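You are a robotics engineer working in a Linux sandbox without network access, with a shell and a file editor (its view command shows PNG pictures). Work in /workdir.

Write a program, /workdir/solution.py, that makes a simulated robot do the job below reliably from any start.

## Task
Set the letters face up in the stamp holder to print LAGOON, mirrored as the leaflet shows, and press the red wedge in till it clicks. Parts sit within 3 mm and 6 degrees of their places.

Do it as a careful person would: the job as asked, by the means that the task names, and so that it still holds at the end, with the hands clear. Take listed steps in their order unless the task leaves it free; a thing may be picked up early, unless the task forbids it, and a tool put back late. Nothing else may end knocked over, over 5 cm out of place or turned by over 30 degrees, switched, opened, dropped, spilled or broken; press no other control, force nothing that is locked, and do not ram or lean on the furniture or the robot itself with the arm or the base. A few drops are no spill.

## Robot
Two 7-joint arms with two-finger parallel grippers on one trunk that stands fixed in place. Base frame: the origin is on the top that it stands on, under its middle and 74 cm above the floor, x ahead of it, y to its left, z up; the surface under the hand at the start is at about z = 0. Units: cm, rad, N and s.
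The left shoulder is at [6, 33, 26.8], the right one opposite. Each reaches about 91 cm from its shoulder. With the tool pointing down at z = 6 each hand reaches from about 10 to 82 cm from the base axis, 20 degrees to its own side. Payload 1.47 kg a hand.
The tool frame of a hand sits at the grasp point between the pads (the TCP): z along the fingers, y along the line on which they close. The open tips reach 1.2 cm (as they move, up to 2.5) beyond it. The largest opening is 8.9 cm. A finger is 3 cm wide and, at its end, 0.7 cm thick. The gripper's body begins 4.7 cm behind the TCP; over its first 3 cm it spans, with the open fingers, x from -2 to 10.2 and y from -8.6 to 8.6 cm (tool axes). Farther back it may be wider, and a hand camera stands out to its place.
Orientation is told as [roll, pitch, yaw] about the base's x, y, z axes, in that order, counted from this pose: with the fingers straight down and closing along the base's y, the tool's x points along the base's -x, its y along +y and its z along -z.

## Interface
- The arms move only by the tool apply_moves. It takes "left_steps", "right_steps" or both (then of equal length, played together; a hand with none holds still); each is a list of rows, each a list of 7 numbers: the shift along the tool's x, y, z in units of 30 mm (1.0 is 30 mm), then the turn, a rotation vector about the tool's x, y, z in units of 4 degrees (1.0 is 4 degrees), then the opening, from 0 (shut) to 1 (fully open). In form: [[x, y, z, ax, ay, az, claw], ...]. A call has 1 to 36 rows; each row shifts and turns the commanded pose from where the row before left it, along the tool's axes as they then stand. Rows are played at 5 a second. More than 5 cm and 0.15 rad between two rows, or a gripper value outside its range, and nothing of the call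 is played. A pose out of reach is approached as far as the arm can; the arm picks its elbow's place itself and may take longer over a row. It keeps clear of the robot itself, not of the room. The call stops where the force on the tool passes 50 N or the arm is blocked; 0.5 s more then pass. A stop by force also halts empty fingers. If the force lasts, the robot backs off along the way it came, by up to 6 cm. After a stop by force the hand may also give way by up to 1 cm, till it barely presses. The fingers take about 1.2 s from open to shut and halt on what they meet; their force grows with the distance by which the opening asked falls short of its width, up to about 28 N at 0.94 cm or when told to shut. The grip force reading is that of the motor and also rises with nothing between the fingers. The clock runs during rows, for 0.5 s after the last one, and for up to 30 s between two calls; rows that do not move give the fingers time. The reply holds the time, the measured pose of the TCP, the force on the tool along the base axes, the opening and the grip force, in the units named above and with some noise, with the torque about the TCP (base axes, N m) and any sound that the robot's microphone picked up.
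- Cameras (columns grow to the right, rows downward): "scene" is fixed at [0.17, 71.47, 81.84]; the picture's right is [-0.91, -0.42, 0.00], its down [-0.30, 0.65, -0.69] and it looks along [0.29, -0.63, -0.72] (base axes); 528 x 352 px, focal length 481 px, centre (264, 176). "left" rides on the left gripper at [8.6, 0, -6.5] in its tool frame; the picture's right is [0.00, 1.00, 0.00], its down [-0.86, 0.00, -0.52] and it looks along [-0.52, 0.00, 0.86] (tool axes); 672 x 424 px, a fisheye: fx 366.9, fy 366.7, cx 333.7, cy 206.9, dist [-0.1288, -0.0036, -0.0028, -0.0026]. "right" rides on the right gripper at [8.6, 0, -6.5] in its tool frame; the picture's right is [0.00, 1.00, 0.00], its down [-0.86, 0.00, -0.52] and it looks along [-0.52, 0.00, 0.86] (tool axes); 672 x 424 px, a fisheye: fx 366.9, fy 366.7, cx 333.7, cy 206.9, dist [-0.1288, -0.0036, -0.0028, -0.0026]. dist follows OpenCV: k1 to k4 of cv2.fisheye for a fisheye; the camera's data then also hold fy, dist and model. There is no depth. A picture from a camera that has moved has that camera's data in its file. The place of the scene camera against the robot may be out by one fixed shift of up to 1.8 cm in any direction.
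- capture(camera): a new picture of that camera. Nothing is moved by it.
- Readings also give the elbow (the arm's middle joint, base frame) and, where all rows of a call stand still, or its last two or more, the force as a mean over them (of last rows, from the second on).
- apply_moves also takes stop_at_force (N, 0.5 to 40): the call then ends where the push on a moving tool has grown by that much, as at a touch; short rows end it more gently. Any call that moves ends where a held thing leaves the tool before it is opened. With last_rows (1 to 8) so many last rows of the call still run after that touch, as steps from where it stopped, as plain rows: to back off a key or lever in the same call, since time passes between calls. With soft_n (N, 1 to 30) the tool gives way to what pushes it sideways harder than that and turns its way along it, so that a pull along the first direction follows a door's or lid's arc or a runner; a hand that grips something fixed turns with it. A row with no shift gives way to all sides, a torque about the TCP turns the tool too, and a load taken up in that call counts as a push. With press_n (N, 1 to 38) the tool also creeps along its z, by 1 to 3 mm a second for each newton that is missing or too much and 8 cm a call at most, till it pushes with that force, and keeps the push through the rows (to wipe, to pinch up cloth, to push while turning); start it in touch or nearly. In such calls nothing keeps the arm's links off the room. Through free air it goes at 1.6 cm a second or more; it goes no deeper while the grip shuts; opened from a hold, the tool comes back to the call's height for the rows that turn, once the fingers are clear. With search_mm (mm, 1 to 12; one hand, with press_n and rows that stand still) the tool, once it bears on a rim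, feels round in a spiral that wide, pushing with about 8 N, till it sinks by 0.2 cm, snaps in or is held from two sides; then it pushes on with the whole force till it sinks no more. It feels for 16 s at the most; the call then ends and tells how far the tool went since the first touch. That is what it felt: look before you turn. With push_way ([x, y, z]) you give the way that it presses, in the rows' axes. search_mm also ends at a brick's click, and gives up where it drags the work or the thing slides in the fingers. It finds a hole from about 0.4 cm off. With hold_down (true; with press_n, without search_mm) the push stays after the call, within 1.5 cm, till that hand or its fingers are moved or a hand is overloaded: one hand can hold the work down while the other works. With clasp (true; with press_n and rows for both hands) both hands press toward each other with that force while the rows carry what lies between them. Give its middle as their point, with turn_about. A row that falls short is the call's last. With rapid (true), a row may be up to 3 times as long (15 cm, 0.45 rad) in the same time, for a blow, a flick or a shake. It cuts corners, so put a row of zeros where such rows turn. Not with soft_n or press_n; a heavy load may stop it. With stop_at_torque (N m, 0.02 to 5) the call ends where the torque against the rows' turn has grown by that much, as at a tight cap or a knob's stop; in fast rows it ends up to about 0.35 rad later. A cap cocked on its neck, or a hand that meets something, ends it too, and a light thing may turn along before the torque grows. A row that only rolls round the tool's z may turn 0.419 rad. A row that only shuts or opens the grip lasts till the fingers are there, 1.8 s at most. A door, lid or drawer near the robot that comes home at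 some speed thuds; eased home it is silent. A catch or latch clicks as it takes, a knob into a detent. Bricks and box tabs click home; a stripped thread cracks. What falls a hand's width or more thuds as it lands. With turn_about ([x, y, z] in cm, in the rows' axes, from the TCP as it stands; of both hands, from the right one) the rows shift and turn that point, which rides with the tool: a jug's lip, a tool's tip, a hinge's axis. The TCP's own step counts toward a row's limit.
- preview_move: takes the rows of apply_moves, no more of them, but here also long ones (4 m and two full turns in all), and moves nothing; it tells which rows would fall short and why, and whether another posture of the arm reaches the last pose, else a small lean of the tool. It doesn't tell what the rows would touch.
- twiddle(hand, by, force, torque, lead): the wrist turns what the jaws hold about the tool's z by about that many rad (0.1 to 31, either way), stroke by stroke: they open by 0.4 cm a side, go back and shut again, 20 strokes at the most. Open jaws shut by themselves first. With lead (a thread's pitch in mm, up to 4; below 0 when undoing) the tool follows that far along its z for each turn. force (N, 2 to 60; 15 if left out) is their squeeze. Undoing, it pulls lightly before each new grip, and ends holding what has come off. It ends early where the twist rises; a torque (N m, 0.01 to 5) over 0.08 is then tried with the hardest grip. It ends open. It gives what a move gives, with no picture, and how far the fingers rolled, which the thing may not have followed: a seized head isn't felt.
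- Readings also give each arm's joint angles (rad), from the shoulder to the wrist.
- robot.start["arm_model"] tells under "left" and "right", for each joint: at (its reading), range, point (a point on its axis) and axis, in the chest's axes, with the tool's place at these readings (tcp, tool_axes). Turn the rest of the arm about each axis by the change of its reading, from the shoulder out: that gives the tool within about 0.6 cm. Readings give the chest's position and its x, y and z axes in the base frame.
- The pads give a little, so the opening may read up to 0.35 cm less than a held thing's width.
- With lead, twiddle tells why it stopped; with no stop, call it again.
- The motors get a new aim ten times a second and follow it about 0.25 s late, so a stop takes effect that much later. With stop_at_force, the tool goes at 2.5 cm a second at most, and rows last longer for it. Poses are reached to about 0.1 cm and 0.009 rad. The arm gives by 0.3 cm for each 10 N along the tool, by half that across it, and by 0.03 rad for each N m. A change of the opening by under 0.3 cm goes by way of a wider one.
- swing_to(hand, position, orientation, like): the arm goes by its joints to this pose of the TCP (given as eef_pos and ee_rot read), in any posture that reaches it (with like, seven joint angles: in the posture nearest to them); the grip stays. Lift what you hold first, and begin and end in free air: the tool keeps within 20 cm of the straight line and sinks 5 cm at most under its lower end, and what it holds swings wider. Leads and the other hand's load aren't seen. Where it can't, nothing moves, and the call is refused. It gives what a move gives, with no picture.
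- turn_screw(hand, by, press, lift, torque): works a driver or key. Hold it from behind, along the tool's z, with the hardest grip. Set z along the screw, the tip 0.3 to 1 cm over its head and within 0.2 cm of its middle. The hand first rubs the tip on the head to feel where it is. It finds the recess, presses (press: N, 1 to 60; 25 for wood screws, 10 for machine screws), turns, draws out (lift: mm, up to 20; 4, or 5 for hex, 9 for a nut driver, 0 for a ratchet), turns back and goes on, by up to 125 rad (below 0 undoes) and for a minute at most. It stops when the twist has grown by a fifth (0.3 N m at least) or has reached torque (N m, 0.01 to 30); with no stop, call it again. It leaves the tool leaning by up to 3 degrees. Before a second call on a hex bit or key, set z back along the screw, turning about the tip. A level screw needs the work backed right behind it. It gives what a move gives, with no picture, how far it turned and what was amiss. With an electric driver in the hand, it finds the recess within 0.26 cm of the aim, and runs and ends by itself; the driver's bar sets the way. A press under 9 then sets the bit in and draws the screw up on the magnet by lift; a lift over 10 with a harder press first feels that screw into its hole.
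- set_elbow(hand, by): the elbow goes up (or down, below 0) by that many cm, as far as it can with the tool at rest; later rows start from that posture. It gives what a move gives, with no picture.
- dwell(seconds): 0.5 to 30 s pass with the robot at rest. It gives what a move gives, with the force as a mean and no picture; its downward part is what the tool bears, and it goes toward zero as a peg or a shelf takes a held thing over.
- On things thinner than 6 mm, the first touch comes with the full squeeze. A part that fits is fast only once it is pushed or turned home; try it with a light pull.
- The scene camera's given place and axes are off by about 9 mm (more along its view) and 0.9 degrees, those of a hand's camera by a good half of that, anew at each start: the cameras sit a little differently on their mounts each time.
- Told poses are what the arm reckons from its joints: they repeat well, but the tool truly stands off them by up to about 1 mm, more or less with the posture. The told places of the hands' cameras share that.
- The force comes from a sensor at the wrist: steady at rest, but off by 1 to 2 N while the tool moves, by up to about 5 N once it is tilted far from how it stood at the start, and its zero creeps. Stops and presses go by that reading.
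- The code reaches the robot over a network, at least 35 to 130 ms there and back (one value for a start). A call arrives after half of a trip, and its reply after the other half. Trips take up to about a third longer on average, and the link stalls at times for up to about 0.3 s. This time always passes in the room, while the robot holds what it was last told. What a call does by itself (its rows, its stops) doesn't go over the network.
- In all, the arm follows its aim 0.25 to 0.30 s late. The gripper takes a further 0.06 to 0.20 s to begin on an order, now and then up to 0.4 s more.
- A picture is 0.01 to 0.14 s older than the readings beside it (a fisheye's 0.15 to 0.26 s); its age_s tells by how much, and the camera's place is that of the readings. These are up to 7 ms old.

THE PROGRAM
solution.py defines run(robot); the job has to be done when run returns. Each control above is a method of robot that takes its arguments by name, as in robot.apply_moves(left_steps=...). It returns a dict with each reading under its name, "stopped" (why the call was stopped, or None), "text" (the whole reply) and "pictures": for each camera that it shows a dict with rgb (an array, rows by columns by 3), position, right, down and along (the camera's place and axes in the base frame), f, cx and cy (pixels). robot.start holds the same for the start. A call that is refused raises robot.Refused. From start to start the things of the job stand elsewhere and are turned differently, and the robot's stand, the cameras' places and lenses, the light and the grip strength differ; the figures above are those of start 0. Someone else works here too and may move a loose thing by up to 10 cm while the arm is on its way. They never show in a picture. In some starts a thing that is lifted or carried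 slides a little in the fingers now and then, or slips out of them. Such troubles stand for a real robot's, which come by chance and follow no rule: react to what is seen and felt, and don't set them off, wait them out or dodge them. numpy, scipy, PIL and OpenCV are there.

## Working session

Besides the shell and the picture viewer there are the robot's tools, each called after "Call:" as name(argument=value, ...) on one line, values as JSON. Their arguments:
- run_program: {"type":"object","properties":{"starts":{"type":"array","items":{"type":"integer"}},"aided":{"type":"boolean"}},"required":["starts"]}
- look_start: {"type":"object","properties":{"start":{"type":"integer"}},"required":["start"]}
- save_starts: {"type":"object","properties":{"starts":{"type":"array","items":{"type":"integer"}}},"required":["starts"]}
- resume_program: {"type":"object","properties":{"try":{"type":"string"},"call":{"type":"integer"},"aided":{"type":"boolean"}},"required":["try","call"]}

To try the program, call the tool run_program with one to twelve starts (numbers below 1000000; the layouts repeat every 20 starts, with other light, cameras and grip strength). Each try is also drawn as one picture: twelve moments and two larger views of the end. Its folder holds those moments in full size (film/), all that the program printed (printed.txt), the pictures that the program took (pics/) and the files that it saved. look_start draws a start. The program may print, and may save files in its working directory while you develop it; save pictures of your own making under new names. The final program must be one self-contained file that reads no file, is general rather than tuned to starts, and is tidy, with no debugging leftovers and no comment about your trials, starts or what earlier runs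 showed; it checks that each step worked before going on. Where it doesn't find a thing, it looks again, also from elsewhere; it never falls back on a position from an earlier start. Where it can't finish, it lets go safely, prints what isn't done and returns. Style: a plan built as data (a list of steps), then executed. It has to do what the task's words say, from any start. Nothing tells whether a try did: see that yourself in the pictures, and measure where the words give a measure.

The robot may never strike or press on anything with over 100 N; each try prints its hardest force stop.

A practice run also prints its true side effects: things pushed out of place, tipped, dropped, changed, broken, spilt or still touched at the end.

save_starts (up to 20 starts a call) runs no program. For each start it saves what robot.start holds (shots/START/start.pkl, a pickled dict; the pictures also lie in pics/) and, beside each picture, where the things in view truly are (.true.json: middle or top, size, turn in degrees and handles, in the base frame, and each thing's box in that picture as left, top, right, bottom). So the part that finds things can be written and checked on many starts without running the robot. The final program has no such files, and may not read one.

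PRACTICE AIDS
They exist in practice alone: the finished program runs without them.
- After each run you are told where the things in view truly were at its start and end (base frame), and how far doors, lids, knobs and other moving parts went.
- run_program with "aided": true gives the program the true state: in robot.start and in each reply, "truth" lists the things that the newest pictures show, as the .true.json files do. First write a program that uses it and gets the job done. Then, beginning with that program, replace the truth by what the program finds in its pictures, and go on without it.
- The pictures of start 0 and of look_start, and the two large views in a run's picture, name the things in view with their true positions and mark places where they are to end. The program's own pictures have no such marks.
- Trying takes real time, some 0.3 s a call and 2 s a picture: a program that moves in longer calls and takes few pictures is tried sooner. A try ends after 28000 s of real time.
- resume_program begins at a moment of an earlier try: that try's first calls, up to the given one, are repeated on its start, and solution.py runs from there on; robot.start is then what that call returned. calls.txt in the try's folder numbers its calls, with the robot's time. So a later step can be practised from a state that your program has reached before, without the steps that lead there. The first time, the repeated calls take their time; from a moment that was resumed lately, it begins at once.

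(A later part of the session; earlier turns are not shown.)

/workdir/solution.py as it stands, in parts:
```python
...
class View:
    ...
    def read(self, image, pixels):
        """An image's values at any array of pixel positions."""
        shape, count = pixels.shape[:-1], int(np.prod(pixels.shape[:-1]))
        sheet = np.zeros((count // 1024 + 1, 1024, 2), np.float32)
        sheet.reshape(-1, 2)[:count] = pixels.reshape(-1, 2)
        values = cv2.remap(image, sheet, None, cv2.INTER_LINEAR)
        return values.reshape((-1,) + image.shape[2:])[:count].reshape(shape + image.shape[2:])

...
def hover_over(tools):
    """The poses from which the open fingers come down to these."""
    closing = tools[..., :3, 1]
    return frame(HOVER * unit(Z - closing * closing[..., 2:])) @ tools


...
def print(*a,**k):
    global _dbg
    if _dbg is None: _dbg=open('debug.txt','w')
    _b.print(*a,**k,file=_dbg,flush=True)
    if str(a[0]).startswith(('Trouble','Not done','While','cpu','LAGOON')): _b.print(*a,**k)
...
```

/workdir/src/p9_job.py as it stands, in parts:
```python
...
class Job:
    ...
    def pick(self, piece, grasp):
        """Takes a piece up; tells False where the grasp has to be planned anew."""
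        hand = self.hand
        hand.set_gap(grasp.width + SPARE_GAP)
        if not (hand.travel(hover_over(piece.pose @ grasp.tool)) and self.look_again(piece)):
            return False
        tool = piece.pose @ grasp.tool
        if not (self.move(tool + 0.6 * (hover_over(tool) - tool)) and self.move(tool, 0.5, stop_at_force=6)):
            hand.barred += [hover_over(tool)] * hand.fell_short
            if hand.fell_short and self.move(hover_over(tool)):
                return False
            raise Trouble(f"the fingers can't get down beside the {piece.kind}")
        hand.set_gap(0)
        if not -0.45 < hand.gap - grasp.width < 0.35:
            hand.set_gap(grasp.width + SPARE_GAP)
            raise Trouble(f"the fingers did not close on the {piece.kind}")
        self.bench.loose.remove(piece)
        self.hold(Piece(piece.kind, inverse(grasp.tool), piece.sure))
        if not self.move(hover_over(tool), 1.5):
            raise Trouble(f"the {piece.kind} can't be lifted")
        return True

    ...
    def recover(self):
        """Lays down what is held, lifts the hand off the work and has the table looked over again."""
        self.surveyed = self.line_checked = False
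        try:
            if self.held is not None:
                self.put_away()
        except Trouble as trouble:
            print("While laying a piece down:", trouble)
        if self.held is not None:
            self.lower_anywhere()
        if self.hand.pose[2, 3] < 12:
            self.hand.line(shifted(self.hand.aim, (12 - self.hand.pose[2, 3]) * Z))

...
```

```bash
cd /workdir && cat src/p3_view.py src/p4_fixed.py
```

```text
# ------------------------------------------------------------------ pictures

class Mount:
    """How a hand camera truly sits, as a correction to its told pose, and the cast of its colours."""

    def __init__(self):
        self.change = np.zeros(6)
        self.cast = np.zeros(2)


def told_pose(picture):
    axes = np.array([picture["right"], picture["down"], picture["along"]], float).T
    return frame(picture["position"], Rotation.from_matrix(axes).as_matrix())


class View:
    """One picture of a hand camera, with the poses of the tool and of the camera as the arm reckons them."""

    def __init__(self, picture, mount, tool, told, gap):
        self.rgb = np.asarray(picture["rgb"], np.float32)
        self.focal = np.array([picture["f"], picture.get("fy", picture["f"])], float)
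        self.middle = np.array([picture["cx"], picture["cy"]], float)
        self.bend = np.array(picture.get("dist", (0, 0, 0, 0)), float)
        self.mount, self.tool, self.told, self.gap = mount, tool, told, gap
        self.smooth = cv2.GaussianBlur(self.rgb, (0, 0), 0.7)
        self.align()

    def align(self):
        """Takes up the mount's latest corrections and marks the pixels that show the room and not the hand."""
        self.pose = nudged(self.told, self.mount.change)
        self.eye = self.pose[:3, 3]
        self.tones = tones(self.smooth) - np.float32([0, *self.mount.cast])
        rows, cols = np.indices(self.rgb.shape[:2])
        free = (np.hypot(cols - self.middle[0], rows - self.middle[1]) < 0.875 * self.focal[0]).astype(np.uint8)
        lattice = grid(*[np.linspace(-0.5, 0.5, 4)] * 3)
        for part in finger_boxes(self.gap, self.tool) + [span((-2.2, -5, -4.6), (2.2, 5, -6), self.tool)]:
            outline = self.pixels(carry(part.pose, lattice * (part.size + 0.12)))
            cv2.fillConvexPoly(free, cv2.convexHull(outline.astype(np.int32)), 0)
        free[:3], free[-3:], free[:, :3], free[:, -3:] = 0, 0, 0, 0
        self.free = free

    def pixels(self, points, pose=None):
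        pose = self.pose if pose is None else pose
        local = (np.asarray(points, float) - pose[:3, 3]) @ pose[:3, :3]
        aside = np.hypot(local[..., 0], local[..., 1]) + 1e-9
        angle = np.arctan2(aside, local[..., 2])
        square = np.minimum(angle, 1.2) ** 2
        bent = angle * np.polyval([*self.bend[::-1], 1.0], square)
        return local[..., :2] * (bent / aside)[..., None] * self.focal + self.middle

    def read(self, image, pixels):
        """An image's values at any array of pixel positions."""
        shape, count = pixels.shape[:-1], int(np.prod(pixels.shape[:-1]))
        sheet = np.zeros((count // 1024 + 1, 1024, 2), np.float32)
        sheet.reshape(-1, 2)[:count] = pixels.reshape(-1, 2)
        values = cv2.remap(image, sheet, None, cv2.INTER_LINEAR)
        return values.reshape((-1,) + image.shape[2:])[:count].reshape(shape + image.shape[2:])

    def tones_at(self, points):
        return self.read(self.tones, self.pixels(points))

    def shows(self, points, blockers=()):
        points = np.asarray(points, float)
        seen = self.read(self.free, self.pixels(points)) > 0
        for box in blockers:
            seen &= ~box.hides(self.eye, points)
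        return seen

    def scale(self, point):
        """Pixels for each cm at a point."""
        offset = point - self.eye
        distance = np.linalg.norm(offset, axis=-1)
        angle = np.arccos(np.clip(offset @ self.pose[:3, 2] / distance, -1, 1))
        return self.focal[0] / distance * np.maximum(1 + 2 * self.bend[0] * angle ** 2, 0.3)

    def face_scale(self, point, way):
        """The same for a face that looks that way, foreshortened."""
        return self.scale(point) * (unit(self.eye - point) @ way)


def tones(rgb):
    """Colours as logarithms: lightness, red over green, green over blue. Shade changes only the first."""
    mix = np.float32([[0.4, 1, 0], [0.45, -1, 1], [0.15, 0, -1]])
    return np.log(np.asarray(rgb, np.float32) + 8) @ mix


def sheet_points(pose, half_x, half_y, step):
    """A raster over a pose's x-y plane: columns run along x and rows along y."""
    xs, ys = (np.arange(-round(half / step), round(half / step) + 1) * step for half in (half_x, half_y))
    return pose[:3, 3] + xs[None, :, None] * pose[:3, 0] + ys[:, None, None] * pose[:3, 1]


def match_sheet(view, image, pattern, step, centre, reach, yaws):
    """Where near a point a level pattern lies: (likeness, pose)."""
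    half = (np.array(pattern.shape[1::-1]) - 1) / 2 * step
    best = (-1.0, None)
    for yaw in yaws:
        sheet = flat(centre[0], centre[1], yaw, centre[2])
        picture = view.read(image, view.pixels(sheet_points(sheet, *(half + round(reach / step) * step), step)))
        likeness = cv2.matchTemplate(picture, pattern, cv2.TM_CCOEFF_NORMED)
        _, top, _, place = cv2.minMaxLoc(likeness)
        if top > best[0]:
            best = (top, sheet @ frame((*(np.array(place) - round(reach / step)) * step, 0)))
    return best


# ------------------------------------------------------------------ fitting outlines to pictures

class Outline:
    """Points along a thing's edges. A line is (start, end, ways): it shows to an eye on the side of either way."""

    def __init__(self, edges, strokes=(), step=0.35):
        rows = []
        for is_stroke, (start, end, ways) in [(0, edge) for edge in edges] + [(1, stroke) for stroke in strokes]:
            start, end = np.array(start, float), np.array(end, float)
            count = max(1, round(np.linalg.norm(end - start) / step))
            rows += [[*start + (end - start) * (i + 0.5) / count, *unit(end - start), *unit(np.array(ways[0], float)),
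                      *unit(np.array(ways[-1], float)), is_stroke] for i in range(count)]
        self.points, self.along, self.way, self.other_way, stroke = np.split(np.array(rows), [3, 6, 9, 12], 1)
        self.stroke = stroke[:, 0] > 0

    def project(self, view, pose, blockers=()):
        """For one pose or many: the points' pixels, their edges' directions in the picture, and which of them show."""
        points, axes = carry(pose, self.points), np.swapaxes(pose[..., :3, :3], -1, -2)
        pixels = view.pixels(points)
        along = unit(view.pixels(points + 0.01 * self.along @ axes) - pixels)
        sight = unit(view.eye - points) @ pose[..., :3, :3]
        facing = np.maximum(np.sum(sight * self.way, -1), np.sum(sight * self.other_way, -1)) > 0.12
        shown = facing & (np.abs(np.sum(sight * self.along, -1)) < 0.95) & (view.read(view.free, pixels) > 0)
        for box in blockers:
            shown &= ~box.hides(view.eye, points)
        return pixels, along, shown


@dataclass
class Trace:
    """The edges that one picture shows near an outline."""
    view: View
    points: np.ndarray
    pixels: np.ndarray
    across: np.ndarray
    expected: int

    def misses(self, pose, camera=None, slip=0.0):
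        return np.sum((self.view.pixels(carry(pose, self.points), camera) + slip - self.pixels) * self.across, -1)


def trace(view, outline, pose, reach, blockers=(), slip=0.0):
    """Seeks each point's edge, or the middle of its dark stroke, within so many pixels across it."""
    pixels, along, shown = outline.project(view, pose, blockers)
    pixels, along, stroke = pixels[shown] + slip, along[shown], outline.stroke[shown]
    across = along[:, ::-1] * [1, -1]
    flank = int(np.clip(round(2 * 0.2 * view.scale(pose[:3, 3])), 3, 16))
    count = int(2 * reach) + 1
    offsets = np.arange(-count - flank, count + flank + 1) / 2
    spots = pixels[:, None] + offsets[:, None] * across[:, None]
    profile = np.mean([view.read(view.smooth, spots + run * along[:, None]) for run in (-2, -1, 0, 1, 2)], 0)

    def at(shift):
        return profile[:, flank + shift:flank + shift + 2 * count + 1]

    step = (at(2) - at(-2)) / (profile.mean(1, keepdims=True) + 8)
    step = np.sqrt(step.mean(-1) ** 2 + 6 * step.var(-1))
    dip = ((at(flank) + at(-flank)) / 2 - (at(-1) + at(0) + at(1)) / 3).mean(-1) / (profile.mean((1, 2))[:, None] + 8)
    strength = np.where(stroke[:, None], dip, step)
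    before, here, after = strength[:, :-2], strength[:, 1:-1], strength[:, 2:]
    offsets = offsets[flank + 1:-flank - 1]
    worth = np.where((here >= before) & (here > after), np.clip(here, 0, 0.3) * np.exp(-(offsets / reach) ** 2), 0)
    pick = np.arange(len(worth)), worth.argmax(1)
    fine = 0.25 * (before - after)[pick] / np.minimum((before - 2 * here + after)[pick], -1e-9)
    pixels = pixels + (offsets[pick[1]] + np.clip(fine, -0.3, 0.3))[:, None] * across
    found = (worth[pick] > 0) & (here[pick] > 0.045) & (view.read(view.free, pixels) > 0)
    return Trace(view, outline.points[shown][found], pixels[found], across[found], int(shown.sum()))


def adjust(misses, sigmas, change, rounds=3):
    """Robust least squares: the change that best nulls the misses (pixels), given how large its parts may be."""
    for _ in range(rounds):
        now = misses(change)
        if not len(now):
            break
        slope = np.stack([(misses(change + 1e-4 * part) - now) / 1e-4 for part in np.eye(len(sigmas))], 1)
        weight = 1 / (1 + (now / max(0.6, 1.5 * np.median(np.abs(now)))) ** 2)
        change = change - np.linalg.solve(slope.T @ (slope * weight[:, None]) + np.diag(sigmas ** -2),
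                                          slope.T @ (weight * now) + change / sigmas ** 2)
    return change


def moved(pose, change, axes=np.eye(3)):
    """A pose shifted and turned about its own origin by six numbers told in the given axes."""
    change = np.asarray(change, float)
    return frame(pose[:3, 3] + change[..., :3] @ axes.T, turn(change[..., 3:6] @ axes.T) @ pose[:3, :3])


LEVEL = np.array([2.0, 2.0, 0.004, 0.001, 0.001, 1.0])
LOOSE = np.array([1.0, 1.0, 1.0, 0.3, 0.3, 0.3])


@dataclass
class Fit:
    pose: np.ndarray
    support: float
    slips: np.ndarray


def fit_outline(outline, pose, views, give, reaches=(0.25, 0.15, 0.1), blockers=(), axes=np.eye(3)):
    """Draws an outline to the pictures' edges. Its support is the share of its points that have found theirs."""
    scales = [view.scale(pose[:3, 3]) for view in views]
    sigmas = np.r_[give, np.repeat(scales, 2) * 0.02]
    change = np.zeros(len(sigmas))

    def misses(trial):
        placed = moved(pose, trial, axes)
        return np.concatenate([t.misses(placed, slip=slip) for t, slip in zip(traces, trial[6:].reshape(-1, 2))])

    for reach in reaches:
        traces = [trace(view, outline, moved(pose, change, axes), max(2.0, reach * scale), blockers, slip)
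                  for view, scale, slip in zip(views, scales, change[6:].reshape(-1, 2))]
        change = adjust(misses, sigmas, change, 2)
    support = np.sum(1 / (1 + (misses(change) / 1.2) ** 4)) / max(sum(t.expected for t in traces), 12)
    return Fit(moved(pose, change, axes), float(support), change[6:].reshape(-1, 2))


# ------------------------------------------------------------------ the holder, the board and the leaflet

BOARD_RGB = (200, 184, 133)
LEAFLET_LEAN = np.radians(20)
# Coarse to fine: (reach, count) along the leaflet's foot, across it and, in degrees, round the vertical.
LEAFLET_SEARCHES = [((12, 5), (6, 31), (10, 15)), ((14, 71), (0.3, 3), (1, 3)), ((0.6, 7), (0.5, 7), (1.5, 7))]


def holder_outline():
    """The rim's inner edges, and its outer ones where the wall below them is turned away."""
    edges = []
    for sign in (-1, 1):
        for out, along in ((X, Y), (Y, X)):
            half = along * (CHANNEL @ along[:2] - 0.25)
            for size, way in ((CHANNEL, Z), (HOLDER_OUTSIDE, -sign * out + 0.06 * Z)):
                middle = sign * out * (size @ out[:2]) + RAIL_TOP * Z
                edges += [(middle - half, middle + half, [way])] * (2 if out is X else 1)
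    return Outline(edges, step=0.4)


HOLDER_OUTLINE = holder_outline()


def holder_pattern(step):
    x, y, _ = np.moveaxis(sheet_points(np.eye(4), 10, 3.5, step), -1, 0)
    paint = np.tile(np.float32(BOARD_RGB), x.shape + (1,))
    rim = (np.abs(x) < HOLDER_OUTSIDE[0]) & (np.abs(y) < HOLDER_OUTSIDE[1])
    paint[rim] = (205, 185, 85)
    paint[rim & (x > CHANNEL[0])] = (75, 145, 125)
    paint[(np.abs(x) < CHANNEL[0]) & (np.abs(y) < CHANNEL[1])] = (115, 80, 50)
    return cv2.GaussianBlur(tones(paint), (0, 0), 0.7)


def spot_holder(view, near=None):
    """The holder's pose from one picture, sought about every teal patch or else near a pose; None where it isn't."""
    if near is None:
        sheet = sheet_points(frame((35, 0, RAIL_TOP)), 30, 50, 0.25)
        redness, seen = view.tones_at(sheet)[..., 1], view.shows(sheet)
        teal = seen & (redness < np.median(redness[seen]) - 0.35)
        _, labels, stats, _ = cv2.connectedComponentsWithStats(teal.astype(np.uint8))
        stops = [sheet[labels == i].mean(0) for i in range(1, len(stats)) if 15 < stats[i, 4] < 160]
        guesses = [(stop - 8.05 * turn(yaw * Z)[:, 0], 1.0, [yaw])
                   for stop in stops for yaw in np.radians(np.arange(0, 360, 4))]
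    else:
        guesses = [(spot(near, (RAIL_TOP + rise) * Z), 3.5, heading(near) + np.radians(np.arange(-4, 5)))
                   for rise in (-1, -0.5, 0, 0.5, 1)]
    step, stress = 0.25 if near is None else 0.125, np.float32([0.15, 1, 0])
    image, pattern = view.tones * stress, holder_pattern(step) * stress
    found = [match_sheet(view, image, pattern, step, *guess) for guess in guesses]
    likeness, pose = max(found, key=lambda match: match[0], default=(0, None))
    return shifted(pose, -RAIL_TOP * Z) if likeness > 0.5 else None


def calibrate(views, holder):
    """Finds how the camera sits on the hand from pictures of the holder; gives the holder's pose, or None."""
    mount, traces = views[0].mount, []
    for view in views:
        rough = spot_holder(view, holder)
        if rough is not None:
            fit = fit_outline(HOLDER_OUTLINE, rough, [view], LOOSE * [1, 1, 1, 0.03, 0.03, 1])
            traces += [trace(view, HOLDER_OUTLINE, fit.pose, 2.0)] * (fit.support > 0.5)
    if len(traces) < 3:
        return None
    sigmas = np.r_[[0.3] * 3, [0.006] * 3, LEVEL, np.tile([0.012] * 3 + [0.0004] * 3, len(traces))]
    change = np.r_[mount.change, np.zeros(len(sigmas) - 6)]

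    def misses(trial):
        return np.concatenate([t.misses(moved(holder, trial[6:12]), nudged(t.view.told, trial[:6] + own))
                               for t, own in zip(traces, trial[12:].reshape(-1, 6))])

    change = adjust(misses, sigmas, change, 8)
    if np.median(np.abs(misses(change))) > 0.8:
        return None
    holder = moved(holder, change[6:12])
    board = sheet_points(shifted(holder, BOARD_SIZE[2] * Z), 20, 11, 1.0)
    seen = np.concatenate([t.view.tones_at(board)[t.view.shows(board)] for t in traces])
    mount.change, mount.cast = change[:6], mount.cast + (np.median(seen, 0) - tones(BOARD_RGB))[1:]
    for view in views:
        view.align()
    return flat(holder[0, 3], holder[1, 3], heading(holder))


def leaflet_front(pose):
    """The leaflet's printed side, from the pose of the middle of its foot: x along the foot, z up the sheet."""
    return pose @ frame(axes=turn(-LEAFLET_LEAN * X))


def spot_leaflet(views, holder):
    """The pose of the middle of the leaflet's foot: where a white margin borders on the table. None if unseen."""
    half = LEAFLET_SIZE[0] / 2
    rim = [((x, 0, 0), Z) for x in np.linspace(-half + 1, half - 1, 14)]
    rim += [((side * half, 0, z), -side * X) for side in (-1, 1) for z in np.linspace(1, 13, 7)]
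    points, inward = np.array(rim).swapaxes(0, 1)
    best, likeness = holder @ frame((0, 19, 0)), 0
    for search in LEAFLET_SEARCHES:
        xs, ys, yaws = (np.linspace(-reach, reach, count) for reach, count in search)
        changes = grid(xs, ys, [0], [0], [0], np.radians(yaws))
        poses, total, count = nudged(best, changes), 0, 0
        for view in views:
            white = np.clip((0.3 - view.tones[..., 1:].sum(-1)) / 0.15, 0, 1) * (view.smooth.min(-1) > 45)
            white = cv2.morphologyEx(white.astype(np.float32), cv2.MORPH_CLOSE, np.ones((7, 7), np.uint8))
            inner, outer = (view.pixels(carry(leaflet_front(poses), points + inward * by)) for by in (0.4, -0.4))
            seen = view.read(view.free, inner) * view.read(view.free, outer)
            total = total + np.sum((view.read(white, inner) - view.read(white, outer)) * seen, 1)
            count = count + seen.sum(1)
        scores = total / (count + 4)
        likeness = scores.max()
        mean = np.average(changes, 0, np.exp((scores - likeness) / 0.01))
        best = nudged(best, mean if search is LEAFLET_SEARCHES[-1] else changes[scores.argmax()])
    return best if likeness > 0.3 else None
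```

```bash
cd /workdir && cat src/p5_pieces.py; cat dev/build.sh
```

```text
# ------------------------------------------------------------------ the pieces

def block_edges(size, chamfer=(0.0, 0.0)):
    """The edges of a block about its middle, with a chamfer (inward, upward) round its foot."""
    half, (inward, upward), edges = np.array(size) / 2, chamfer, []
    head, knee, foot = half, half * [1, 1, -1] + upward * Z, half * [1, 1, -1] - inward * (X + Y)
    for sign, (out, along) in itertools.product((-1, 1), ((X, Y), (Y, X))):
        slope = sign * out * upward - inward * Z if upward else -Z
        rings = [(head, [sign * out, Z]), (knee, [sign * out, slope])] + [(foot, [slope, -Z])] * bool(upward)
        for corner, ways in rings:
            middle, run = corner * (sign * out + Z), (corner - 0.12) * along
            edges.append((middle - run, middle + run, ways))
    for x, y in itertools.product((-1, 1), repeat=2):
        edges.append((head * [x, y, 1] - 0.12 * Z, knee * [x, y, 1], [x * X, y * Y]))
        if upward:
            slopes = [x * upward * X - inward * Z, y * upward * Y - inward * Z]
            edges.append((knee * [x, y, 1], foot * [x, y, 1], slopes))
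    return edges


class Shape:
    """What one kind of piece looks like."""

    def __init__(self, kind):
        self.kind = kind
        if kind == WEDGE:
            self.size = np.array(WEDGE_SIZE)
            self.outline = Outline(block_edges(self.size, WEDGE_CHAMFER), step=0.22)
            return
        self.size = np.array([LETTER_WIDTHS[kind], LETTER_DEPTH, LETTER_HEIGHT])
        self.face = (LETTER_HEIGHT / 2 + 0.04) * Z
        paths = [np.c_[np.array(path) * [self.size[0] / 2 - 0.36, 1.01], np.zeros(len(path))] + self.face
                 for path in STROKES[kind]]
        self.strokes = [(a, b, [Z]) for path in paths for a, b in zip(path, path[1:])]
        self.outline = Outline(block_edges(self.size, LETTER_CHAMFER), self.strokes, step=0.25)

    @lru_cache
    def pattern(self, step, margin):
        """The face with a margin round it, in two layers: lightness and pinkness."""
        points = sheet_points(frame(self.face), *(self.size[:2] / 2 + margin), step)
        ink = np.min([distance_to_line(points, start, end) for start, end, _ in self.strokes], 0)
        plate = np.clip(0.5 + (self.size[:2] / 2 - 0.02 - np.abs(points[..., :2])).min(-1) / 0.15, 0, 1)
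        ink = np.clip(0.5 + (STROKE_WIDTH / 2 + 0.02 - ink) / 0.15, 0, 1)
        return np.float32(np.dstack([0.3 * plate - 1.2 * ink, 0.8 * plate - 0.2 * ink]))


SHAPES = {kind: Shape(kind) for kind in [*LETTER_WIDTHS, WEDGE]}
CUBE_TURNS = Rotation.create_group("O").as_matrix()


@dataclass(eq=False)
class Piece:
    """A piece and its pose. Unless it is sure, its kind and its face's side are a guess."""
    kind: str
    pose: np.ndarray
    sure: bool = True

    @property
    def size(self):
        return SHAPES[self.kind].size

    @property
    def centre(self):
        return self.pose[:3, 3]

    @property
    def box(self):
        return Box(self.pose, self.size)

    @property
    def level(self):
        return np.abs(self.pose[2, :3]).max() > np.cos(np.radians(3))

    @property
    def upright(self):
        return self.level and self.pose[2, 2] > 0.9

    @property
    def tips_to_go(self):
        """How many quarter turns bring its face up."""
        return round(np.arccos(np.clip(self.pose[2, 2], -1, 1)) / (np.pi / 2))


def quarter_turns(pose):
    return [pose @ flat(0, 0, quarter * np.pi / 2) for quarter in range(4)]


def same_looks(kind):
    """The turns about its face's axis that leave a piece looking the same."""
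    return quarter_turns(np.eye(4))[::2 if kind in ("O", "N", WEDGE) else 4]


def pinkness(tone):
    return tone[..., 1] - 0.75 * tone[..., 2]


def masked_blur(image, mask, sigma):
    def blur(layers):
        small = cv2.resize(np.float32(layers), None, fx=0.25, fy=0.25, interpolation=cv2.INTER_AREA)
        return cv2.resize(cv2.GaussianBlur(small, (0, 0), sigma / 4), mask.shape[::-1])
    return blur(image * mask[..., None]) / (blur(mask)[..., None] + 1e-4)


def odd_places(views, holder, screens, step=0.25):
    """Places where something of a piece's size differs from the board and the table, the most marked first."""
    level = BOARD_SIZE[2]
    local, sheet = (sheet_points(shifted(pose, level * Z), 50, 30, step) for pose in (np.eye(4), holder))
    outside = (np.abs(local[..., :2]) - BOARD_SIZE[:2] / 2).max(-1)
    on_board, board = outside < 0, Box(shifted(holder, level / 2 * Z), BOARD_SIZE)
    total = weight = 0
    for view in views:
        tone, height = view.tones_at(sheet), view.eye[2]
        below = view.eye + (sheet - view.eye) * height / (height - level)
        seen = view.shows(sheet, screens) & (np.abs(outside) > 0.25) & (on_board | (board.distance(below) > 0.3))
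        warm = (tone[..., 1] + tone[..., 2] > 0.2) & (tone[..., 0] > 3.3)
        odd = np.zeros(seen.shape, np.float32)
        for _ in range(2):
            plain = seen & warm & (odd < 0.7)
            grounds = [masked_blur(tone, plain & side, 2.5 / step) for side in (on_board, ~on_board)]
            change = tone - np.where(on_board[..., None], *grounds)
            change = np.maximum(change / [0.25, 0.09, 0.22], change * [-1, 0, 0])
            odd = np.float32(np.minimum(np.linalg.norm(change, axis=-1), 1) * warm)
        lifted = view.eye + (sheet - view.eye) * (height - level) / (height - level - 1.4)
        cells = (carry(inverse(holder), np.where(on_board[..., None], lifted, sheet))[..., :2] - local[0, 0, :2]) / step
        trust = view.read(np.float32(seen), cells) * np.maximum(view.face_scale(sheet, Z) - 4, 0) ** 2
        total, weight = total + trust * view.read(odd, cells) ** 2, weight + trust
    total, weight = (cv2.GaussianBlur(np.float32(layer), (0, 0), 0.6 / step) for layer in (total, weight))
    marks = cv2.GaussianBlur(total / (weight + 2), (0, 0), 0.5 / step)
    peaks = (marks == cv2.dilate(marks, np.ones((11, 11), np.uint8))) & (marks > 0.15)
    order = np.argsort(-marks[peaks])
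    return list(zip(sheet[peaks][order] * [1, 1, 0] + 1.9 * Z, marks[peaks][order]))


def best_views(views, point, count, blockers):
    """The pictures that show a level patch at a point at the largest size."""
    patch = point + 1.2 * CORNERS
    worth = [view.face_scale(point, Z) * view.shows(patch).all() * view.shows(point[None], blockers)[0]
             for view in views]
    return [views[i] for i in np.argsort(worth)[::-1][:count] if worth[i] > max(2.5, 0.5 * max(worth))]


def is_red(views, point):
    return np.mean([np.mean(view.tones_at(point + grid(*[(-0.6, 0, 0.6)] * 3))[:, 1] > 0.55) for view in views]) > 0.35


def likeness(kind, pose, views, blockers=()):
    """How well the face of a letter at this pose shows that letter: 1 at best, 0 where it doesn't show."""
    shape, step, scores, weights = SHAPES[kind], 0.08, [0.0], [4.0]
    face = pose @ frame(shape.face)
    pattern = shape.pattern(step, -0.08)[..., 0].copy()
    points = sheet_points(face, *((np.array(pattern.shape[::-1]) - 1) / 2 + 2) * step, step)
    for view in views:
        size = view.face_scale(face[:3, 3], face[:3, 2])
        if size > 2.5 and view.shows(points[::4, ::4], blockers).mean() > 0.8:
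            scores.append(cv2.matchTemplate(view.tones_at(points)[..., 0].copy(), pattern, cv2.TM_CCOEFF_NORMED).max())
            weights.append(size ** 3)
    return float(np.average(scores, weights=weights))


def name_letter(poses, views, blockers, least=0.62):
    """The letter that reads best at any of these poses; it is sure where its likeness is over the least."""
    score, kind, index = max((likeness(kind, pose, views, blockers), kind, index)
                             for kind in LETTER_WIDTHS for index, pose in enumerate(poses))
    return Piece(kind, poses[index], score > least)


def read_upright(views, place, bench, least=0.86, reach=1.3):
    """The letter that stands face up near a place, or None."""
    blockers, step, found = bench.blockers(place), 0.1, {}
    views = best_views(views, place, 3, blockers)
    weights = [view.scale(place) ** 2 for view in views]
    floors = bench.floors(place, reach + 0.5) if views else []
    for floor, yaw in itertools.product(floors, np.radians(np.arange(0, 360, 7.5))):
        sheet = flat(place[0], place[1], yaw, floor + LETTER_HEIGHT + 0.04)
        points = sheet_points(sheet, 1.7 + reach, 1.7 + reach, step)
        picture = np.average([view.tones_at(points) @ [[1, 0], [0, 3], [0, -2.25]] for view in views], 0, weights)
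        for kind in LETTER_WIDTHS:
            scores = cv2.matchTemplate(np.float32(picture), SHAPES[kind].pattern(step, 0.3), cv2.TM_CCOEFF_NORMED)
            _, top, _, cell = cv2.minMaxLoc(scores)
            offset = (np.array(cell) - (np.array(scores.shape[::-1]) - 1) / 2) * step
            pose = sheet @ frame(np.r_[offset, 0] - SHAPES[kind].face)
            if top > found.get(kind, [0.4])[0] and floor in bench.floors(pose[:3, 3], 0.5):
                found[kind] = top, kind, pose
    for _, kind, pose in sorted(found.values(), reverse=True)[:3]:
        pose = fit_outline(SHAPES[kind].outline, pose, views, LEVEL, (0.15, 0.1), blockers).pose
        piece = name_letter(quarter_turns(pose), views, blockers, least)
        if piece.sure:
            return piece
    return None


def block_turns():
    """Every way in which a block can lie, at steps of about 12 degrees, those on a side among them."""
    ups = [unit(np.array([np.cos(a) * np.cos(e), np.sin(a) * np.cos(e), np.sin(e)]))
           for e in np.radians(np.linspace(-90, 90, 15))
           for a in np.radians(np.linspace(0, 90, 1 + round(7 * np.cos(e))))]
    tips = [Rotation.align_vectors([Z], [up])[0].as_matrix() for up in ups]
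    return np.array([turn(yaw * Z) @ tip for tip in tips for yaw in np.radians(np.arange(0, 360, 12))])


BLOCK_TURNS = block_turns()


def edge_grain(view, sheet):
    """Over a raster, at half its fineness: how clearly the picture's edges run each way, as two layers."""
    tone = cv2.GaussianBlur(view.tones_at(sheet) * np.float32([1, 2.5, 1.5]), (0, 0), 0.6)
    slope = np.gradient(tone, axis=1) + 1j * np.gradient(tone, axis=0)
    slope *= cv2.erode(np.uint8(view.shows(sheet)), np.ones((3, 3), np.uint8))[..., None]
    grain = np.sum(slope ** 2, -1) / (cv2.GaussianBlur(np.sum(np.abs(slope) ** 2, -1), (0, 0), 2.0) + 0.02 ** 2)
    return np.stack([cv2.GaussianBlur(np.float32(part), (0, 0), 1.3)[::2, ::2] for part in (grain.real, grain.imag)])


def search_block(size, views, place, count=5):
    """The poses near a place at which a block's edges, whichever way it lies, best meet the pictures' edges."""
    step, half, reach = 0.14, 19, 16
    outline = Outline(block_edges(size), step=0.45)
    points, along, way, other_way = (part @ BLOCK_TURNS.swapaxes(1, 2)
                                     for part in (outline.points, outline.along, outline.way, outline.other_way))
    offsets, scores = grid(*[np.arange(-n, n + 1) * 0.2 for n in (7, 7, 6)]), 0

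    def cell_number(cells, limit):
        return np.clip(np.rint(cells).astype(int) + limit, 0, 2 * limit) @ [1, 2 * limit + 1]

    for view in views:
        distance, sight = np.linalg.norm(view.eye - place), unit(view.eye - place)
        side = unit(np.cross(view.pose[:3, 1], sight))
        axes = np.c_[side, np.cross(sight, side), sight]
        grain = edge_grain(view, sheet_points(frame(place, axes), *[(half + reach) * step] * 2, step / 2))
        windows = sliding_window_view(grain, (2 * reach + 1,) * 2, (1, 2)).reshape(2 * (2 * half + 1) ** 2, -1)

        def flatten(spots):
            local = spots @ axes
            return local[..., :2] * (distance / (distance - local[..., 2:])) / step

        rays = unit(sight * distance - points)
        turns, shown = np.nonzero(np.maximum(np.sum(rays * way, -1), np.sum(rays * other_way, -1)) > 0.1)
        cells = cell_number(flatten(points[turns, shown]), half)
        run = (flatten(points + 0.01 * along) - flatten(points))[turns, shown] @ [100 * step, 100j * step]
        wanted = -run ** 2 / (np.abs(run) + 1e-9)
        entries = np.r_[turns, turns], np.r_[cells, cells + len(windows) // 2]
        table = csr_matrix((np.float32(np.r_[wanted.real, wanted.imag]), entries), (len(BLOCK_TURNS), len(windows)))
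        lengths = np.float32(np.bincount(turns, np.abs(run)))[:, None]
        scores = scores + (table @ windows)[:, cell_number(flatten(offsets), reach)] - 0.15 * lengths
    poses, tops = frame(place + offsets[scores.argmax(1)], BLOCK_TURNS), scores.max(1)
    picked = []
    for pose in poses[np.argsort(-tops)[:60]]:
        if all(np.abs(np.sum(pose[:3, :3] * other[:3, :3], 0)).min() < 0.94 for other in picked):
            picked.append(pose)
    return picked[:count]


def face_evidence(block, views, blockers):
    """Above 0 where the pictures show pink at a block's +z side and that side's rim, below where they show wood."""
    half, pose = block.size / 2, block.pose
    spots = [((x * half[0], y * half[1], half[2]), Z) for x, y in grid((-0.85, 0, 0.85), (-0.88, 0.88))]
    spots += [(half * (out + Z + run * np.cross(out, Z)) - 0.06 * Z, out)
              for out in (X, -X, Y, -Y) for run in (-0.5, 0, 0.5)]
    points, ways = np.array(spots).swapaxes(0, 1)
    points, ways, total = carry(pose, points), ways @ pose[:3, :3].T, 0.0
    for view in views:
        seen = view.shows(points, blockers) & (points[:, 2] > 0.4)
        facing = np.maximum(np.sum(unit(view.eye - points) * ways, 1) - 0.15, 0) * seen
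        total += facing @ np.clip(pinkness(view.tones_at(points)) - 0.02, -0.1, 0.1)
    return total


def settled(piece, views, bench):
    """A piece drawn to the pictures' edges and laid level where it rests on a floor, with the fit's support."""
    outline, blockers = SHAPES[piece.kind].outline, bench.blockers(piece.centre)
    fit = fit_outline(outline, piece.pose, views, LOOSE, (0.2, 0.12, 0.1), blockers)
    axis = np.abs(fit.pose[2, :3]).argmax()
    up = fit.pose[:3, axis] * np.sign(fit.pose[2, axis])
    rise = min((floor + piece.size[axis] / 2 - fit.pose[2, 3] for floor in bench.floors(piece.centre, 0.5)), key=abs)
    if up[2] > np.cos(np.radians(12)) and abs(rise) < 0.45:
        laid = moved(fit.pose, np.r_[rise * Z, np.cross(up, Z)])
        level = fit_outline(outline, laid, views, LEVEL, (0.15, 0.1), blockers)
        if level.support > fit.support - 0.1:
            fit = level
    return Piece(piece.kind, fit.pose, piece.sure), fit.support


def read_block(views, places, kinds, bench):
    """The piece of one of these kinds near any of these places, however it lies; None where there is none."""
    fits = []
    for place, size in itertools.product(places, {tuple(SHAPES[kind].size) for kind in kinds}):
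        outline, blockers = Outline(block_edges(size), step=0.25), bench.blockers(place)
        fits += [(fit_outline(outline, pose, views, LOOSE, (0.3, 0.2, 0.1), blockers), size)
                 for pose in search_block(size, views, place) if bench.is_vacant(pose[:3, 3])]
    if not fits:
        return None
    fit, size = max(fits, key=lambda pair: pair[0].support)
    blocks = [Box(fit.pose @ frame(axes=axes), np.abs(axes.T @ size)) for axes in CUBE_TURNS]
    if size == WEDGE_SIZE:
        options = [Piece(WEDGE, block.pose) for block in blocks if np.allclose(block.size, size)]
    else:
        blockers = bench.blockers(fit.pose[:3, 3])
        poses = [block.pose @ frame((block.size[2] - LETTER_HEIGHT) / 2 * Z) for block in blocks]
        options = [name_letter(poses, views, blockers)]
        if not options[0].sure:
            evidence = np.array([face_evidence(block, views, blockers) for block in blocks])
            options = [Piece(kind, pose, False) for pose, pink in zip(poses, evidence) for kind in kinds
                       if pink > evidence.max() - 0.5]
    piece, support = max((settled(option, views, bench) for option in options), key=lambda pair: pair[1])
    return piece if support > 0.56 else None
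#!/bin/bash
cd /workdir
if [ "$1" = final ]; then cat src/p*.py > solution.py; else cat src/p*.py dev/spy.py > solution.py; fi
python3 -c "import solution" && rm -rf __pycache__ && wc -l solution.py
```

```bash
cd /workdir && python3 - <<'EOF'
p='src/p9_job.py'; s=open(p).read()
old="""            hand.barred += [hover_over(tool)] * hand.fell_short
"""
new="""            hand.barred.append(hover_over(tool))
"""
assert old in s; s=s.replace(old,new)
old="""        except Trouble as trouble:
            print(f"Trouble at"""
new="""        except (Trouble, robot.Refused) as trouble:
            print(f"Trouble at"""
assert old in s; s=s.replace(old,new)
open(p,'w').write(s)
EOF
cat > dev/unused.py <<'EOF'
import ast,re,sys,collections
src=open('/workdir/solution.py').read(); t=ast.parse(src)
names=collections.Counter(); defs=[]
for n in ast.walk(t):
    if isinstance(n,ast.Name) and isinstance(n.ctx,ast.Load): names[n.id]+=1
    if isinstance(n,ast.Attribute) and isinstance(n.ctx,ast.Load): names[n.attr]+=1
for n in ast.walk(t):
    if isinstance(n,(ast.FunctionDef,ast.ClassDef)): defs.append(n.name)
    if isinstance(n,(ast.Import,ast.ImportFrom)): defs+= [(a.asname or a.name) for a in n.names]
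    if isinstance(n,ast.Name) and isinstance(n.ctx,ast.Store): defs.append(n.id)
    if isinstance(n,ast.Attribute) and isinstance(n.ctx,ast.Store): defs.append(n.attr)
print('unused:',sorted({d for d in defs if not names[d]}))
for f in ast.walk(t):
    if isinstance(f,ast.FunctionDef):
        loads={n.id for n in ast.walk(f) if isinstance(n,ast.Name) and isinstance(n.ctx,ast.Load)}
        st={n.id for n in ast.walk(f) if isinstance(n,ast.Name) and isinstance(n.ctx,ast.Store)}|{a.arg for a in f.args.args}
        u=st-loads-{'_','self'}
        if u: print(f.name,u)
print('long',[i+1 for i,l in enumerate(src.splitlines()) if len(l)>120])
print('3 blank',[m.start() for m in re.finditer('\n\n\n\n',src)])
print([l for l in src.splitlines() if re.search(r'truth|open\(|pickle|debug|trial|earlier|start \d',l)])
EOF
dev/build.sh final && python3 dev/unused.py; grep -n "^# ---" -B3 solution.py | head -70
```

```text
1806 solution.py
unused: ['_', '__init__', 'slips']
long []
3 blank [59191]
['    def misses(trial):', '        placed = moved(pose, trial, axes)', '        return np.concatenate([t.misses(placed, slip=slip) for t, slip in zip(traces, trial[6:].reshape(-1, 2))])', '    def misses(trial):', '        return np.concatenate([t.misses(moved(holder, trial[6:12]), nudged(t.view.told, trial[:6] + own))', '                               for t, own in zip(traces, trial[12:].reshape(-1, 6))])', '    """Always does the first step of the plan that isn\'t done; trouble may undo earlier ones."""']
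17-from scipy.sparse import csr_matrix
18-from scipy.spatial.transform import Rotation
19-
20:# ------------------------------------------------------------------ the kit
--
52-LEAFLET_SIZE = np.array([42.0, 19.3, 26.5])
53-WALL_FREE = np.array([60.0, 30.0])
54-
55:# ------------------------------------------------------------------ geometry
--
162-    return Box(pose @ frame((low + high) / 2), np.abs(high - low))
163-
164-
165:# ------------------------------------------------------------------ the robot's shape
--
276-    return (apart - a[..., :, None, 3] - b[..., None, :, 3]).min((-1, -2))
277-
278-
279:# ------------------------------------------------------------------ pictures
--
382-    return best
383-
384-
385:# ------------------------------------------------------------------ fitting outlines to pictures
--
499-    return Fit(moved(pose, change, axes), float(support), change[6:].reshape(-1, 2))
500-
501-
502:# ------------------------------------------------------------------ the holder, the board and the leaflet
--
611-    return best if likeness > 0.3 else None
612-
613-
614:# ------------------------------------------------------------------ the pieces
--
917-    return piece if support > 0.56 else None
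918-
919-
920:# ------------------------------------------------------------------ what is known of the table
--
1015-                  *(Box(frame(place), np.full(3, 3.0)) for place in self.unread)]
1016-        return spots[np.min([box.distance(spots) for box in others], 0) > 4.4]
1017-
1018:# ------------------------------------------------------------------ driving one arm
--
1207-
1208-
1209-
1210:# ------------------------------------------------------------------ planning grasps
--
1353-    return None
1354-
1355-
1356:# ------------------------------------------------------------------ the work
--
1760-        any(map(hand.travel, poses[usable][np.argsort(hand.travel_cost(q[usable]))][:6]))
1761-
1762-
1763:# ------------------------------------------------------------------ the plan
```

```bash
cd /workdir && grep -n "slips" dev/*.py | head -5; python3 - <<'EOF'
import re
def sub(p,a,b,n=None):
    s=open(p).read(); assert a in s,(p,a); open(p,'w').write(s.replace(a,b))
sub('src/p3_view.py',"    support: float\n    slips: np.ndarray\n","    support: float\n")
sub('src/p3_view.py',"float(support), change[6:].reshape(-1, 2))","float(support))")
sub('src/p3_view.py',"trial","guess"); sub('src/p4_fixed.py',"trial","guess")
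import glob
for i,p in enumerate(sorted(glob.glob('src/p*.py'))):
    s=open(p).read().strip('\n')+'\n'
    open(p,'w').write(('\n\n' if i else '')+s)
EOF
dev/build.sh final && python3 dev/unused.py; grep -n "^# ---" -B3 solution.py | grep -c '^[0-9]*-$'; cp solution.py dev/final_v1.py
```

```text
dev/t13.py:14:        tr=[trace(v,o,f.pose,3,(),s) for v,s in zip(vs,f.slips)]
dev/t13.py:15:        tot.append(sum(np.exp(-.5*(t.misses(f.pose,slip=s)/.7)**2).sum() for t,s in zip(tr,f.slips))/sum(t.expected for t in tr))
1805 solution.py
unused: ['_', '__init__']
long []
3 blank []
['    """Always does the first step of the plan that isn\'t done; trouble may undo earlier ones."""']
22
```

Call:
run_program(starts=[1000,1001,1002,1003,1004,1005], aided=false)

```text
start 1000: the program ran to its end; ended at 552 s after 407 calls; force stops 0; side effects: none; picture: runs/027_start1000/film.png
truly, at the start (base frame, cm): letter l block middle [38.5, -9.0, 2.4], turned -79.0 degrees; letter a block middle [34.9, -1.6, 2.4], turned -3.0 degrees; letter g block middle [10.4, 21.2, 1.2], turned -146.0 degrees; letter o block middle [37.9, -23.9, 2.4], turned 36.0 degrees; letter o block middle [27.7, 18.3, 2.4], turned 110.0 degrees; letter n block middle [32.1, -31.8, 2.4], turned 125.0 degrees; red locking wedge middle [36.0, 13.6, 2.3], turned -136.0 degrees; letter stamp leaflet middle [52.0, -0.2, 13.3], turned -92.0 degrees; stamp holder middle [26.8, -2.0, 2.6], turned -90.0 degrees; letter e block middle [29.3, 24.0, 2.4], turned -90.0 degrees; stamp project board middle [26.8, -2.0, 1.0], turned -90.0 degrees
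truly, at the end (base frame, cm): letter l block middle [26.9, -8.7, 4.4], turned -90.0 degrees; letter a block middle [26.8, -6.7, 4.4], turned -90.0 degrees; letter g block middle [26.9, -4.5, 4.4], turned -90.0 degrees; letter o block middle [26.9, -2.0, 4.4], turned -90.0 degrees; letter o block middle [26.9, 0.6, 4.4], turned -90.0 degrees; letter n block middle [26.9, 2.8, 4.4], turned 90.0 degrees; red locking wedge middle [26.9, 4.7, 4.3], turned 90.0 degrees; letter c block middle [23.8, -27.0, 2.4], turned -90.0 degrees
Done: move the left hand aside
Done: find the holder
Done: find the pieces
Done: set the L (piece 1)
Done: set the A (piece 2)
Trouble at 'set the G (piece 3)': the G is not where it was laid
Done: find the pieces
Done: set the G (piece 3)
Done: set the O (piece 4)
Done: set the O (piece 5)
Done: set the N (piece 6)
Done: proofread the line
Done: set the wedge (piece 7)
Done: press the wedge till it clicks
Done: check the stamp and take the hand away
LAGOON is set and the wedge has clicked.

start 1001: the program ran to its end; ended at 561 s after 410 calls; force stops 0; side effects: none; picture: runs/027_start1001/film.png
truly, at the start (base frame, cm): letter l block middle [42.3, -10.9, 2.4], turned 127.0 degrees; letter a block middle [21.2, -21.1, 2.4], turned -149.0 degrees; letter g block middle [43.7, 8.0, 2.4], turned 123.0 degrees; letter o block middle [42.1, -18.3, 2.4], turned 89.0 degrees; letter o block middle [15.6, 22.6, 1.4], turned 71.0 degrees; letter n block middle [16.2, -3.0, 1.2], turned 29.0 degrees; red locking wedge middle [35.1, -20.3, 2.3], turned -146.0 degrees; letter e block middle [34.3, 24.0, 2.4], turned -90.0 degrees; letter stamp leaflet middle [58.6, 4.7, 13.3], turned -90.0 degrees; letter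 m block middle [24.3, 15.5, 2.4], turned -90.0 degrees; letter c block middle [28.8, -27.0, 2.4], turned -90.0 degrees; stamp holder middle [31.8, -2.0, 2.6], turned -90.0 degrees; stamp project board middle [31.8, -2.0, 1.0], turned -90.0 degrees
truly, at the end (base frame, cm): letter l block middle [31.8, -8.6, 4.4], turned -90.0 degrees; letter a block middle [31.8, -6.7, 4.4], turned -90.0 degrees; letter g block middle [31.8, -4.4, 4.4], turned -90.0 degrees; letter o block middle [31.8, -2.0, 4.4], turned 90.0 degrees; letter o block middle [31.8, 0.6, 4.4], turned 90.0 degrees; letter n block middle [31.9, 2.9, 4.4], turned -90.0 degrees; red locking wedge middle [31.8, 4.7, 4.3], turned -91.0 degrees; letter c block middle [28.8, -27.0, 2.4], turned -90.0 degrees
Done: move the left hand aside
Done: find the holder
Done: find the pieces
Trouble at 'set the L (piece 1)': the fingers did not close on the L
Done: find the pieces
Done: set the L (piece 1)
Done: set the A (piece 2)
Done: set the G (piece 3)
Done: set the O (piece 4)
Done: set the O (piece 5)
Done: set the N (piece 6)
Done: proofread the line
Done: set the wedge (piece 7)
Done: press the wedge till it clicks
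Done: check the stamp and take the hand away
LAGOON is set and the wedge has clicked.

start 1002: the program ran to its end; ended at 467 s after 301 calls; force stops 0; side effects: none; picture: runs/027_start1002/film.png
truly, at the start (base frame, cm): letter l block middle [37.7, -7.4, 2.4], turned -112.0 degrees; letter a block middle [38.1, -21.3, 2.4], turned -169.0 degrees; letter g block middle [19.4, -3.8, 2.4], turned 108.0 degrees; letter o block middle [38.3, -28.2, 2.4], turned -44.0 degrees; letter o block middle [44.5, -15.6, 2.4], turned 84.0 degrees; letter n block middle [38.5, -15.2, 2.4], turned -174.0 degrees; red locking wedge middle [23.5, -24.4, 2.3], turned 70.0 degrees; letter stamp leaflet middle [57.8, -17.0, 13.3], turned -90.0 degrees; letter c block middle [28.8, -42.0, 2.4], turned -90.0 degrees; letter e block middle [34.3, 9.0, 2.4], turned -90.0 degrees; stamp holder middle [31.8, -17.0, 2.6], turned -90.0 degrees; stamp project board middle [31.8, -17.0, 1.0], turned -90.0 degrees; letter m block middle [24.3, 0.5, 2.4], turned -90.0 degrees
truly, at the end (base frame, cm): letter l block middle [31.8, -23.7, 4.4], turned -90.0 degrees; letter a block middle [31.8, -21.7, 4.4], turned -90.0 degrees; letter g block middle [31.8, -19.5, 4.4], turned -90.0 degrees; letter o block middle [31.8, -17.0, 4.4], turned -90.0 degrees; letter o block middle [31.8, -14.4, 4.4], turned 90.0 degrees; letter n block middle [31.7, -12.2, 4.4], turned 90.0 degrees; red locking wedge middle [31.8, -10.3, 4.3], turned 90.0 degrees; letter c block middle [28.8, -42.0, 2.4], turned -90.0 degrees; stamp holder middle [31.8, -17.1, 2.6], turned -90.0 degrees; stamp project board middle [31.8, -17.0, 1.0], turned -90.0 degrees; letter stamp leaflet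 middle [57.8, -17.0, 13.3], turned -90.0 degrees
Done: move the left hand aside
Done: find the holder
Done: find the pieces
Done: set the L (piece 1)
Done: set the A (piece 2)
Done: set the G (piece 3)
Done: set the O (piece 4)
Done: set the O (piece 5)
Done: set the N (piece 6)
Done: proofread the line
Done: set the wedge (piece 7)
Done: press the wedge till it clicks
Done: check the stamp and take the hand away
LAGOON is set and the wedge has clicked.

start 1003: the program ran to its end; ended at 465 s after 320 calls; force stops 0; side effects: none; picture: runs/027_start1003/film.png
truly, at the start (base frame, cm): letter l block middle [28.0, -8.8, 2.4], turned 175.0 degrees; letter a block middle [20.9, -15.2, 2.4], turned -1.0 degrees; letter g block middle [19.1, 0.6, 2.4], turned -82.0 degrees; letter o block middle [42.7, -23.3, 2.4], turned 154.0 degrees; letter o block middle [46.8, -15.1, 1.6], turned -90.0 degrees; letter n block middle [19.8, -26.4, 2.4], turned 130.0 degrees; red locking wedge middle [43.6, 6.2, 2.3], turned -161.0 degrees; letter e block middle [34.3, 4.0, 2.4], turned -90.0 degrees; letter stamp leaflet middle [57.8, -22.0, 13.3], turned -90.0 degrees; letter c block middle [28.8, -47.0, 2.4], turned -90.0 degrees; stamp holder middle [31.8, -22.0, 2.6], turned -90.0 degrees; stamp project board middle [31.8, -22.0, 1.0], turned -90.0 degrees; letter m block middle [24.3, -4.5, 2.4], turned -90.0 degrees
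truly, at the end (base frame, cm): letter l block middle [31.8, -28.7, 4.4], turned -90.0 degrees; letter a block middle [31.8, -26.7, 4.4], turned -90.0 degrees; letter g block middle [31.8, -24.5, 4.4], turned -90.0 degrees; letter o block middle [31.8, -22.0, 4.4], turned 90.0 degrees; letter o block middle [31.8, -19.4, 4.4], turned 91.0 degrees; letter n block middle [31.8, -17.2, 4.4], turned 91.0 degrees; red locking wedge middle [31.8, -15.3, 4.3], turned -90.0 degrees; letter c block middle [28.8, -47.0, 2.4], turned -90.0 degrees; stamp holder middle [31.8, -22.1, 2.6], turned -90.0 degrees; stamp project board middle [31.8, -22.0, 1.0], turned -90.0 degrees; letter stamp leaflet middle [57.8, -22.0, 13.3], turned -90.0 degrees
Done: move the left hand aside
Done: find the holder
Done: find the pieces
Done: set the L (piece 1)
Done: set the A (piece 2)
Done: set the G (piece 3)
Done: set the O (piece 4)
Done: set the O (piece 5)
Done: set the N (piece 6)
Done: proofread the line
Done: set the wedge (piece 7)
Done: press the wedge till it clicks
Done: check the stamp and take the hand away
LAGOON is set and the wedge has clicked.

start 1004: the program ran to its end; ended at 316 s after 241 calls; force stops 0; side effects: none; picture: runs/027_start1004/film.png
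truly, at the start (base frame, cm): letter l block middle [30.8, 15.7, 2.4], turned -80.0 degrees; letter a block middle [20.2, 4.2, 2.4], turned -80.0 degrees; letter g block middle [24.5, 21.3, 2.4], turned 104.0 degrees; letter o block middle [41.6, -30.6, 1.2], turned 89.0 degrees; letter o block middle [33.5, -0.3, 2.4], turned -48.0 degrees; letter n block middle [18.6, -8.9, 2.4], turned -174.0 degrees; red locking wedge middle [15.5, 4.9, 2.3], turned 24.0 degrees; letter stamp leaflet middle [51.8, -6.7, 13.3], turned -88.0 degrees; letter e block middle [29.3, 19.0, 2.4], turned -90.0 degrees; stamp holder middle [26.8, -7.0, 2.6], turned -90.0 degrees; stamp project board middle [26.8, -7.0, 1.0], turned -90.0 degrees; letter m block middle [19.3, 10.5, 2.4], turned -90.0 degrees
truly, at the end (base frame, cm): letter l block middle [26.9, -13.6, 4.4], turned -90.0 degrees; letter a block middle [26.8, -11.7, 4.4], turned -90.0 degrees; letter g block middle [26.8, -9.4, 4.4], turned -90.0 degrees; letter o block middle [26.8, -4.4, 4.4], turned -90.0 degrees; letter o block middle [26.8, -7.0, 4.4], turned 90.0 degrees; letter n block middle [26.9, -2.2, 4.4], turned 90.0 degrees; red locking wedge middle [26.9, -0.3, 4.3], turned 90.0 degrees; letter c block middle [23.8, -32.0, 2.4], turned -90.0 degrees
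Done: move the left hand aside
Done: find the holder
Done: find the pieces
Done: set the L (piece 1)
Done: set the A (piece 2)
Done: set the G (piece 3)
Done: set the O (piece 4)
Done: set the O (piece 5)
Done: set the N (piece 6)
Done: proofread the line
Done: set the wedge (piece 7)
Done: press the wedge till it clicks
Done: check the stamp and take the hand away
LAGOON is set and the wedge has clicked.

start 1005: the program ran to its end; ended at 557 s after 382 calls; force stops 0; side effects: none; picture: runs/027_start1005/film.png
truly, at the start (base frame, cm): letter l block middle [20.8, 16.8, 0.9], turned -96.0 degrees; letter a block middle [51.7, -39.3, 1.2], turned -102.0 degrees; letter g block middle [24.6, -17.9, 2.4], turned -178.0 degrees; letter o block middle [37.1, -28.8, 2.4], turned 50.0 degrees; letter o block middle [46.3, -9.5, 2.4], turned 85.0 degrees; letter n block middle [47.4, -31.4, 2.4], turned -44.0 degrees; red locking wedge middle [46.9, -0.5, 2.3], turned -2.0 degrees; stamp holder middle [36.8, -12.0, 2.6], turned -90.0 degrees; stamp project board middle [36.8, -12.0, 1.0], turned -90.0 degrees; letter c block middle [33.8, -37.0, 2.4], turned -90.0 degrees; letter stamp leaflet middle [62.6, -13.3, 13.3], turned -88.0 degrees; letter e block middle [39.3, 14.0, 2.4], turned -90.0 degrees; letter m block middle [29.3, 5.5, 2.4], turned -90.0 degrees
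truly, at the end (base frame, cm): letter l block middle [36.8, -18.6, 4.4], turned -90.0 degrees; letter a block middle [36.9, -16.7, 4.4], turned -90.0 degrees; letter g block middle [36.8, -14.4, 4.4], turned -90.0 degrees; letter o block middle [36.8, -12.0, 4.4], turned 90.0 degrees; letter o block middle [36.9, -9.4, 4.4], turned -90.0 degrees; letter n block middle [36.9, -7.1, 4.4], turned -90.0 degrees; red locking wedge middle [36.9, -5.3, 4.3], turned -90.0 degrees; letter c block middle [33.8, -37.0, 2.4], turned -90.0 degrees; stamp holder middle [36.8, -12.0, 2.6], turned -90.0 degrees; stamp project board middle [36.8, -12.0, 1.0], turned -90.0 degrees
Done: move the left hand aside
Done: find the holder
Trouble at 'find the pieces': not in sight: wedge
Done: find the pieces
Done: set the L (piece 1)
Done: set the A (piece 2)
Done: set the G (piece 3)
Done: set the O (piece 4)
Done: set the O (piece 5)
Done: set the N (piece 6)
Done: proofread the line
Done: set the wedge (piece 7)
Done: press the wedge till it clicks
Done: check the stamp and take the hand away
LAGOON is set and the wedge has clicked.
```

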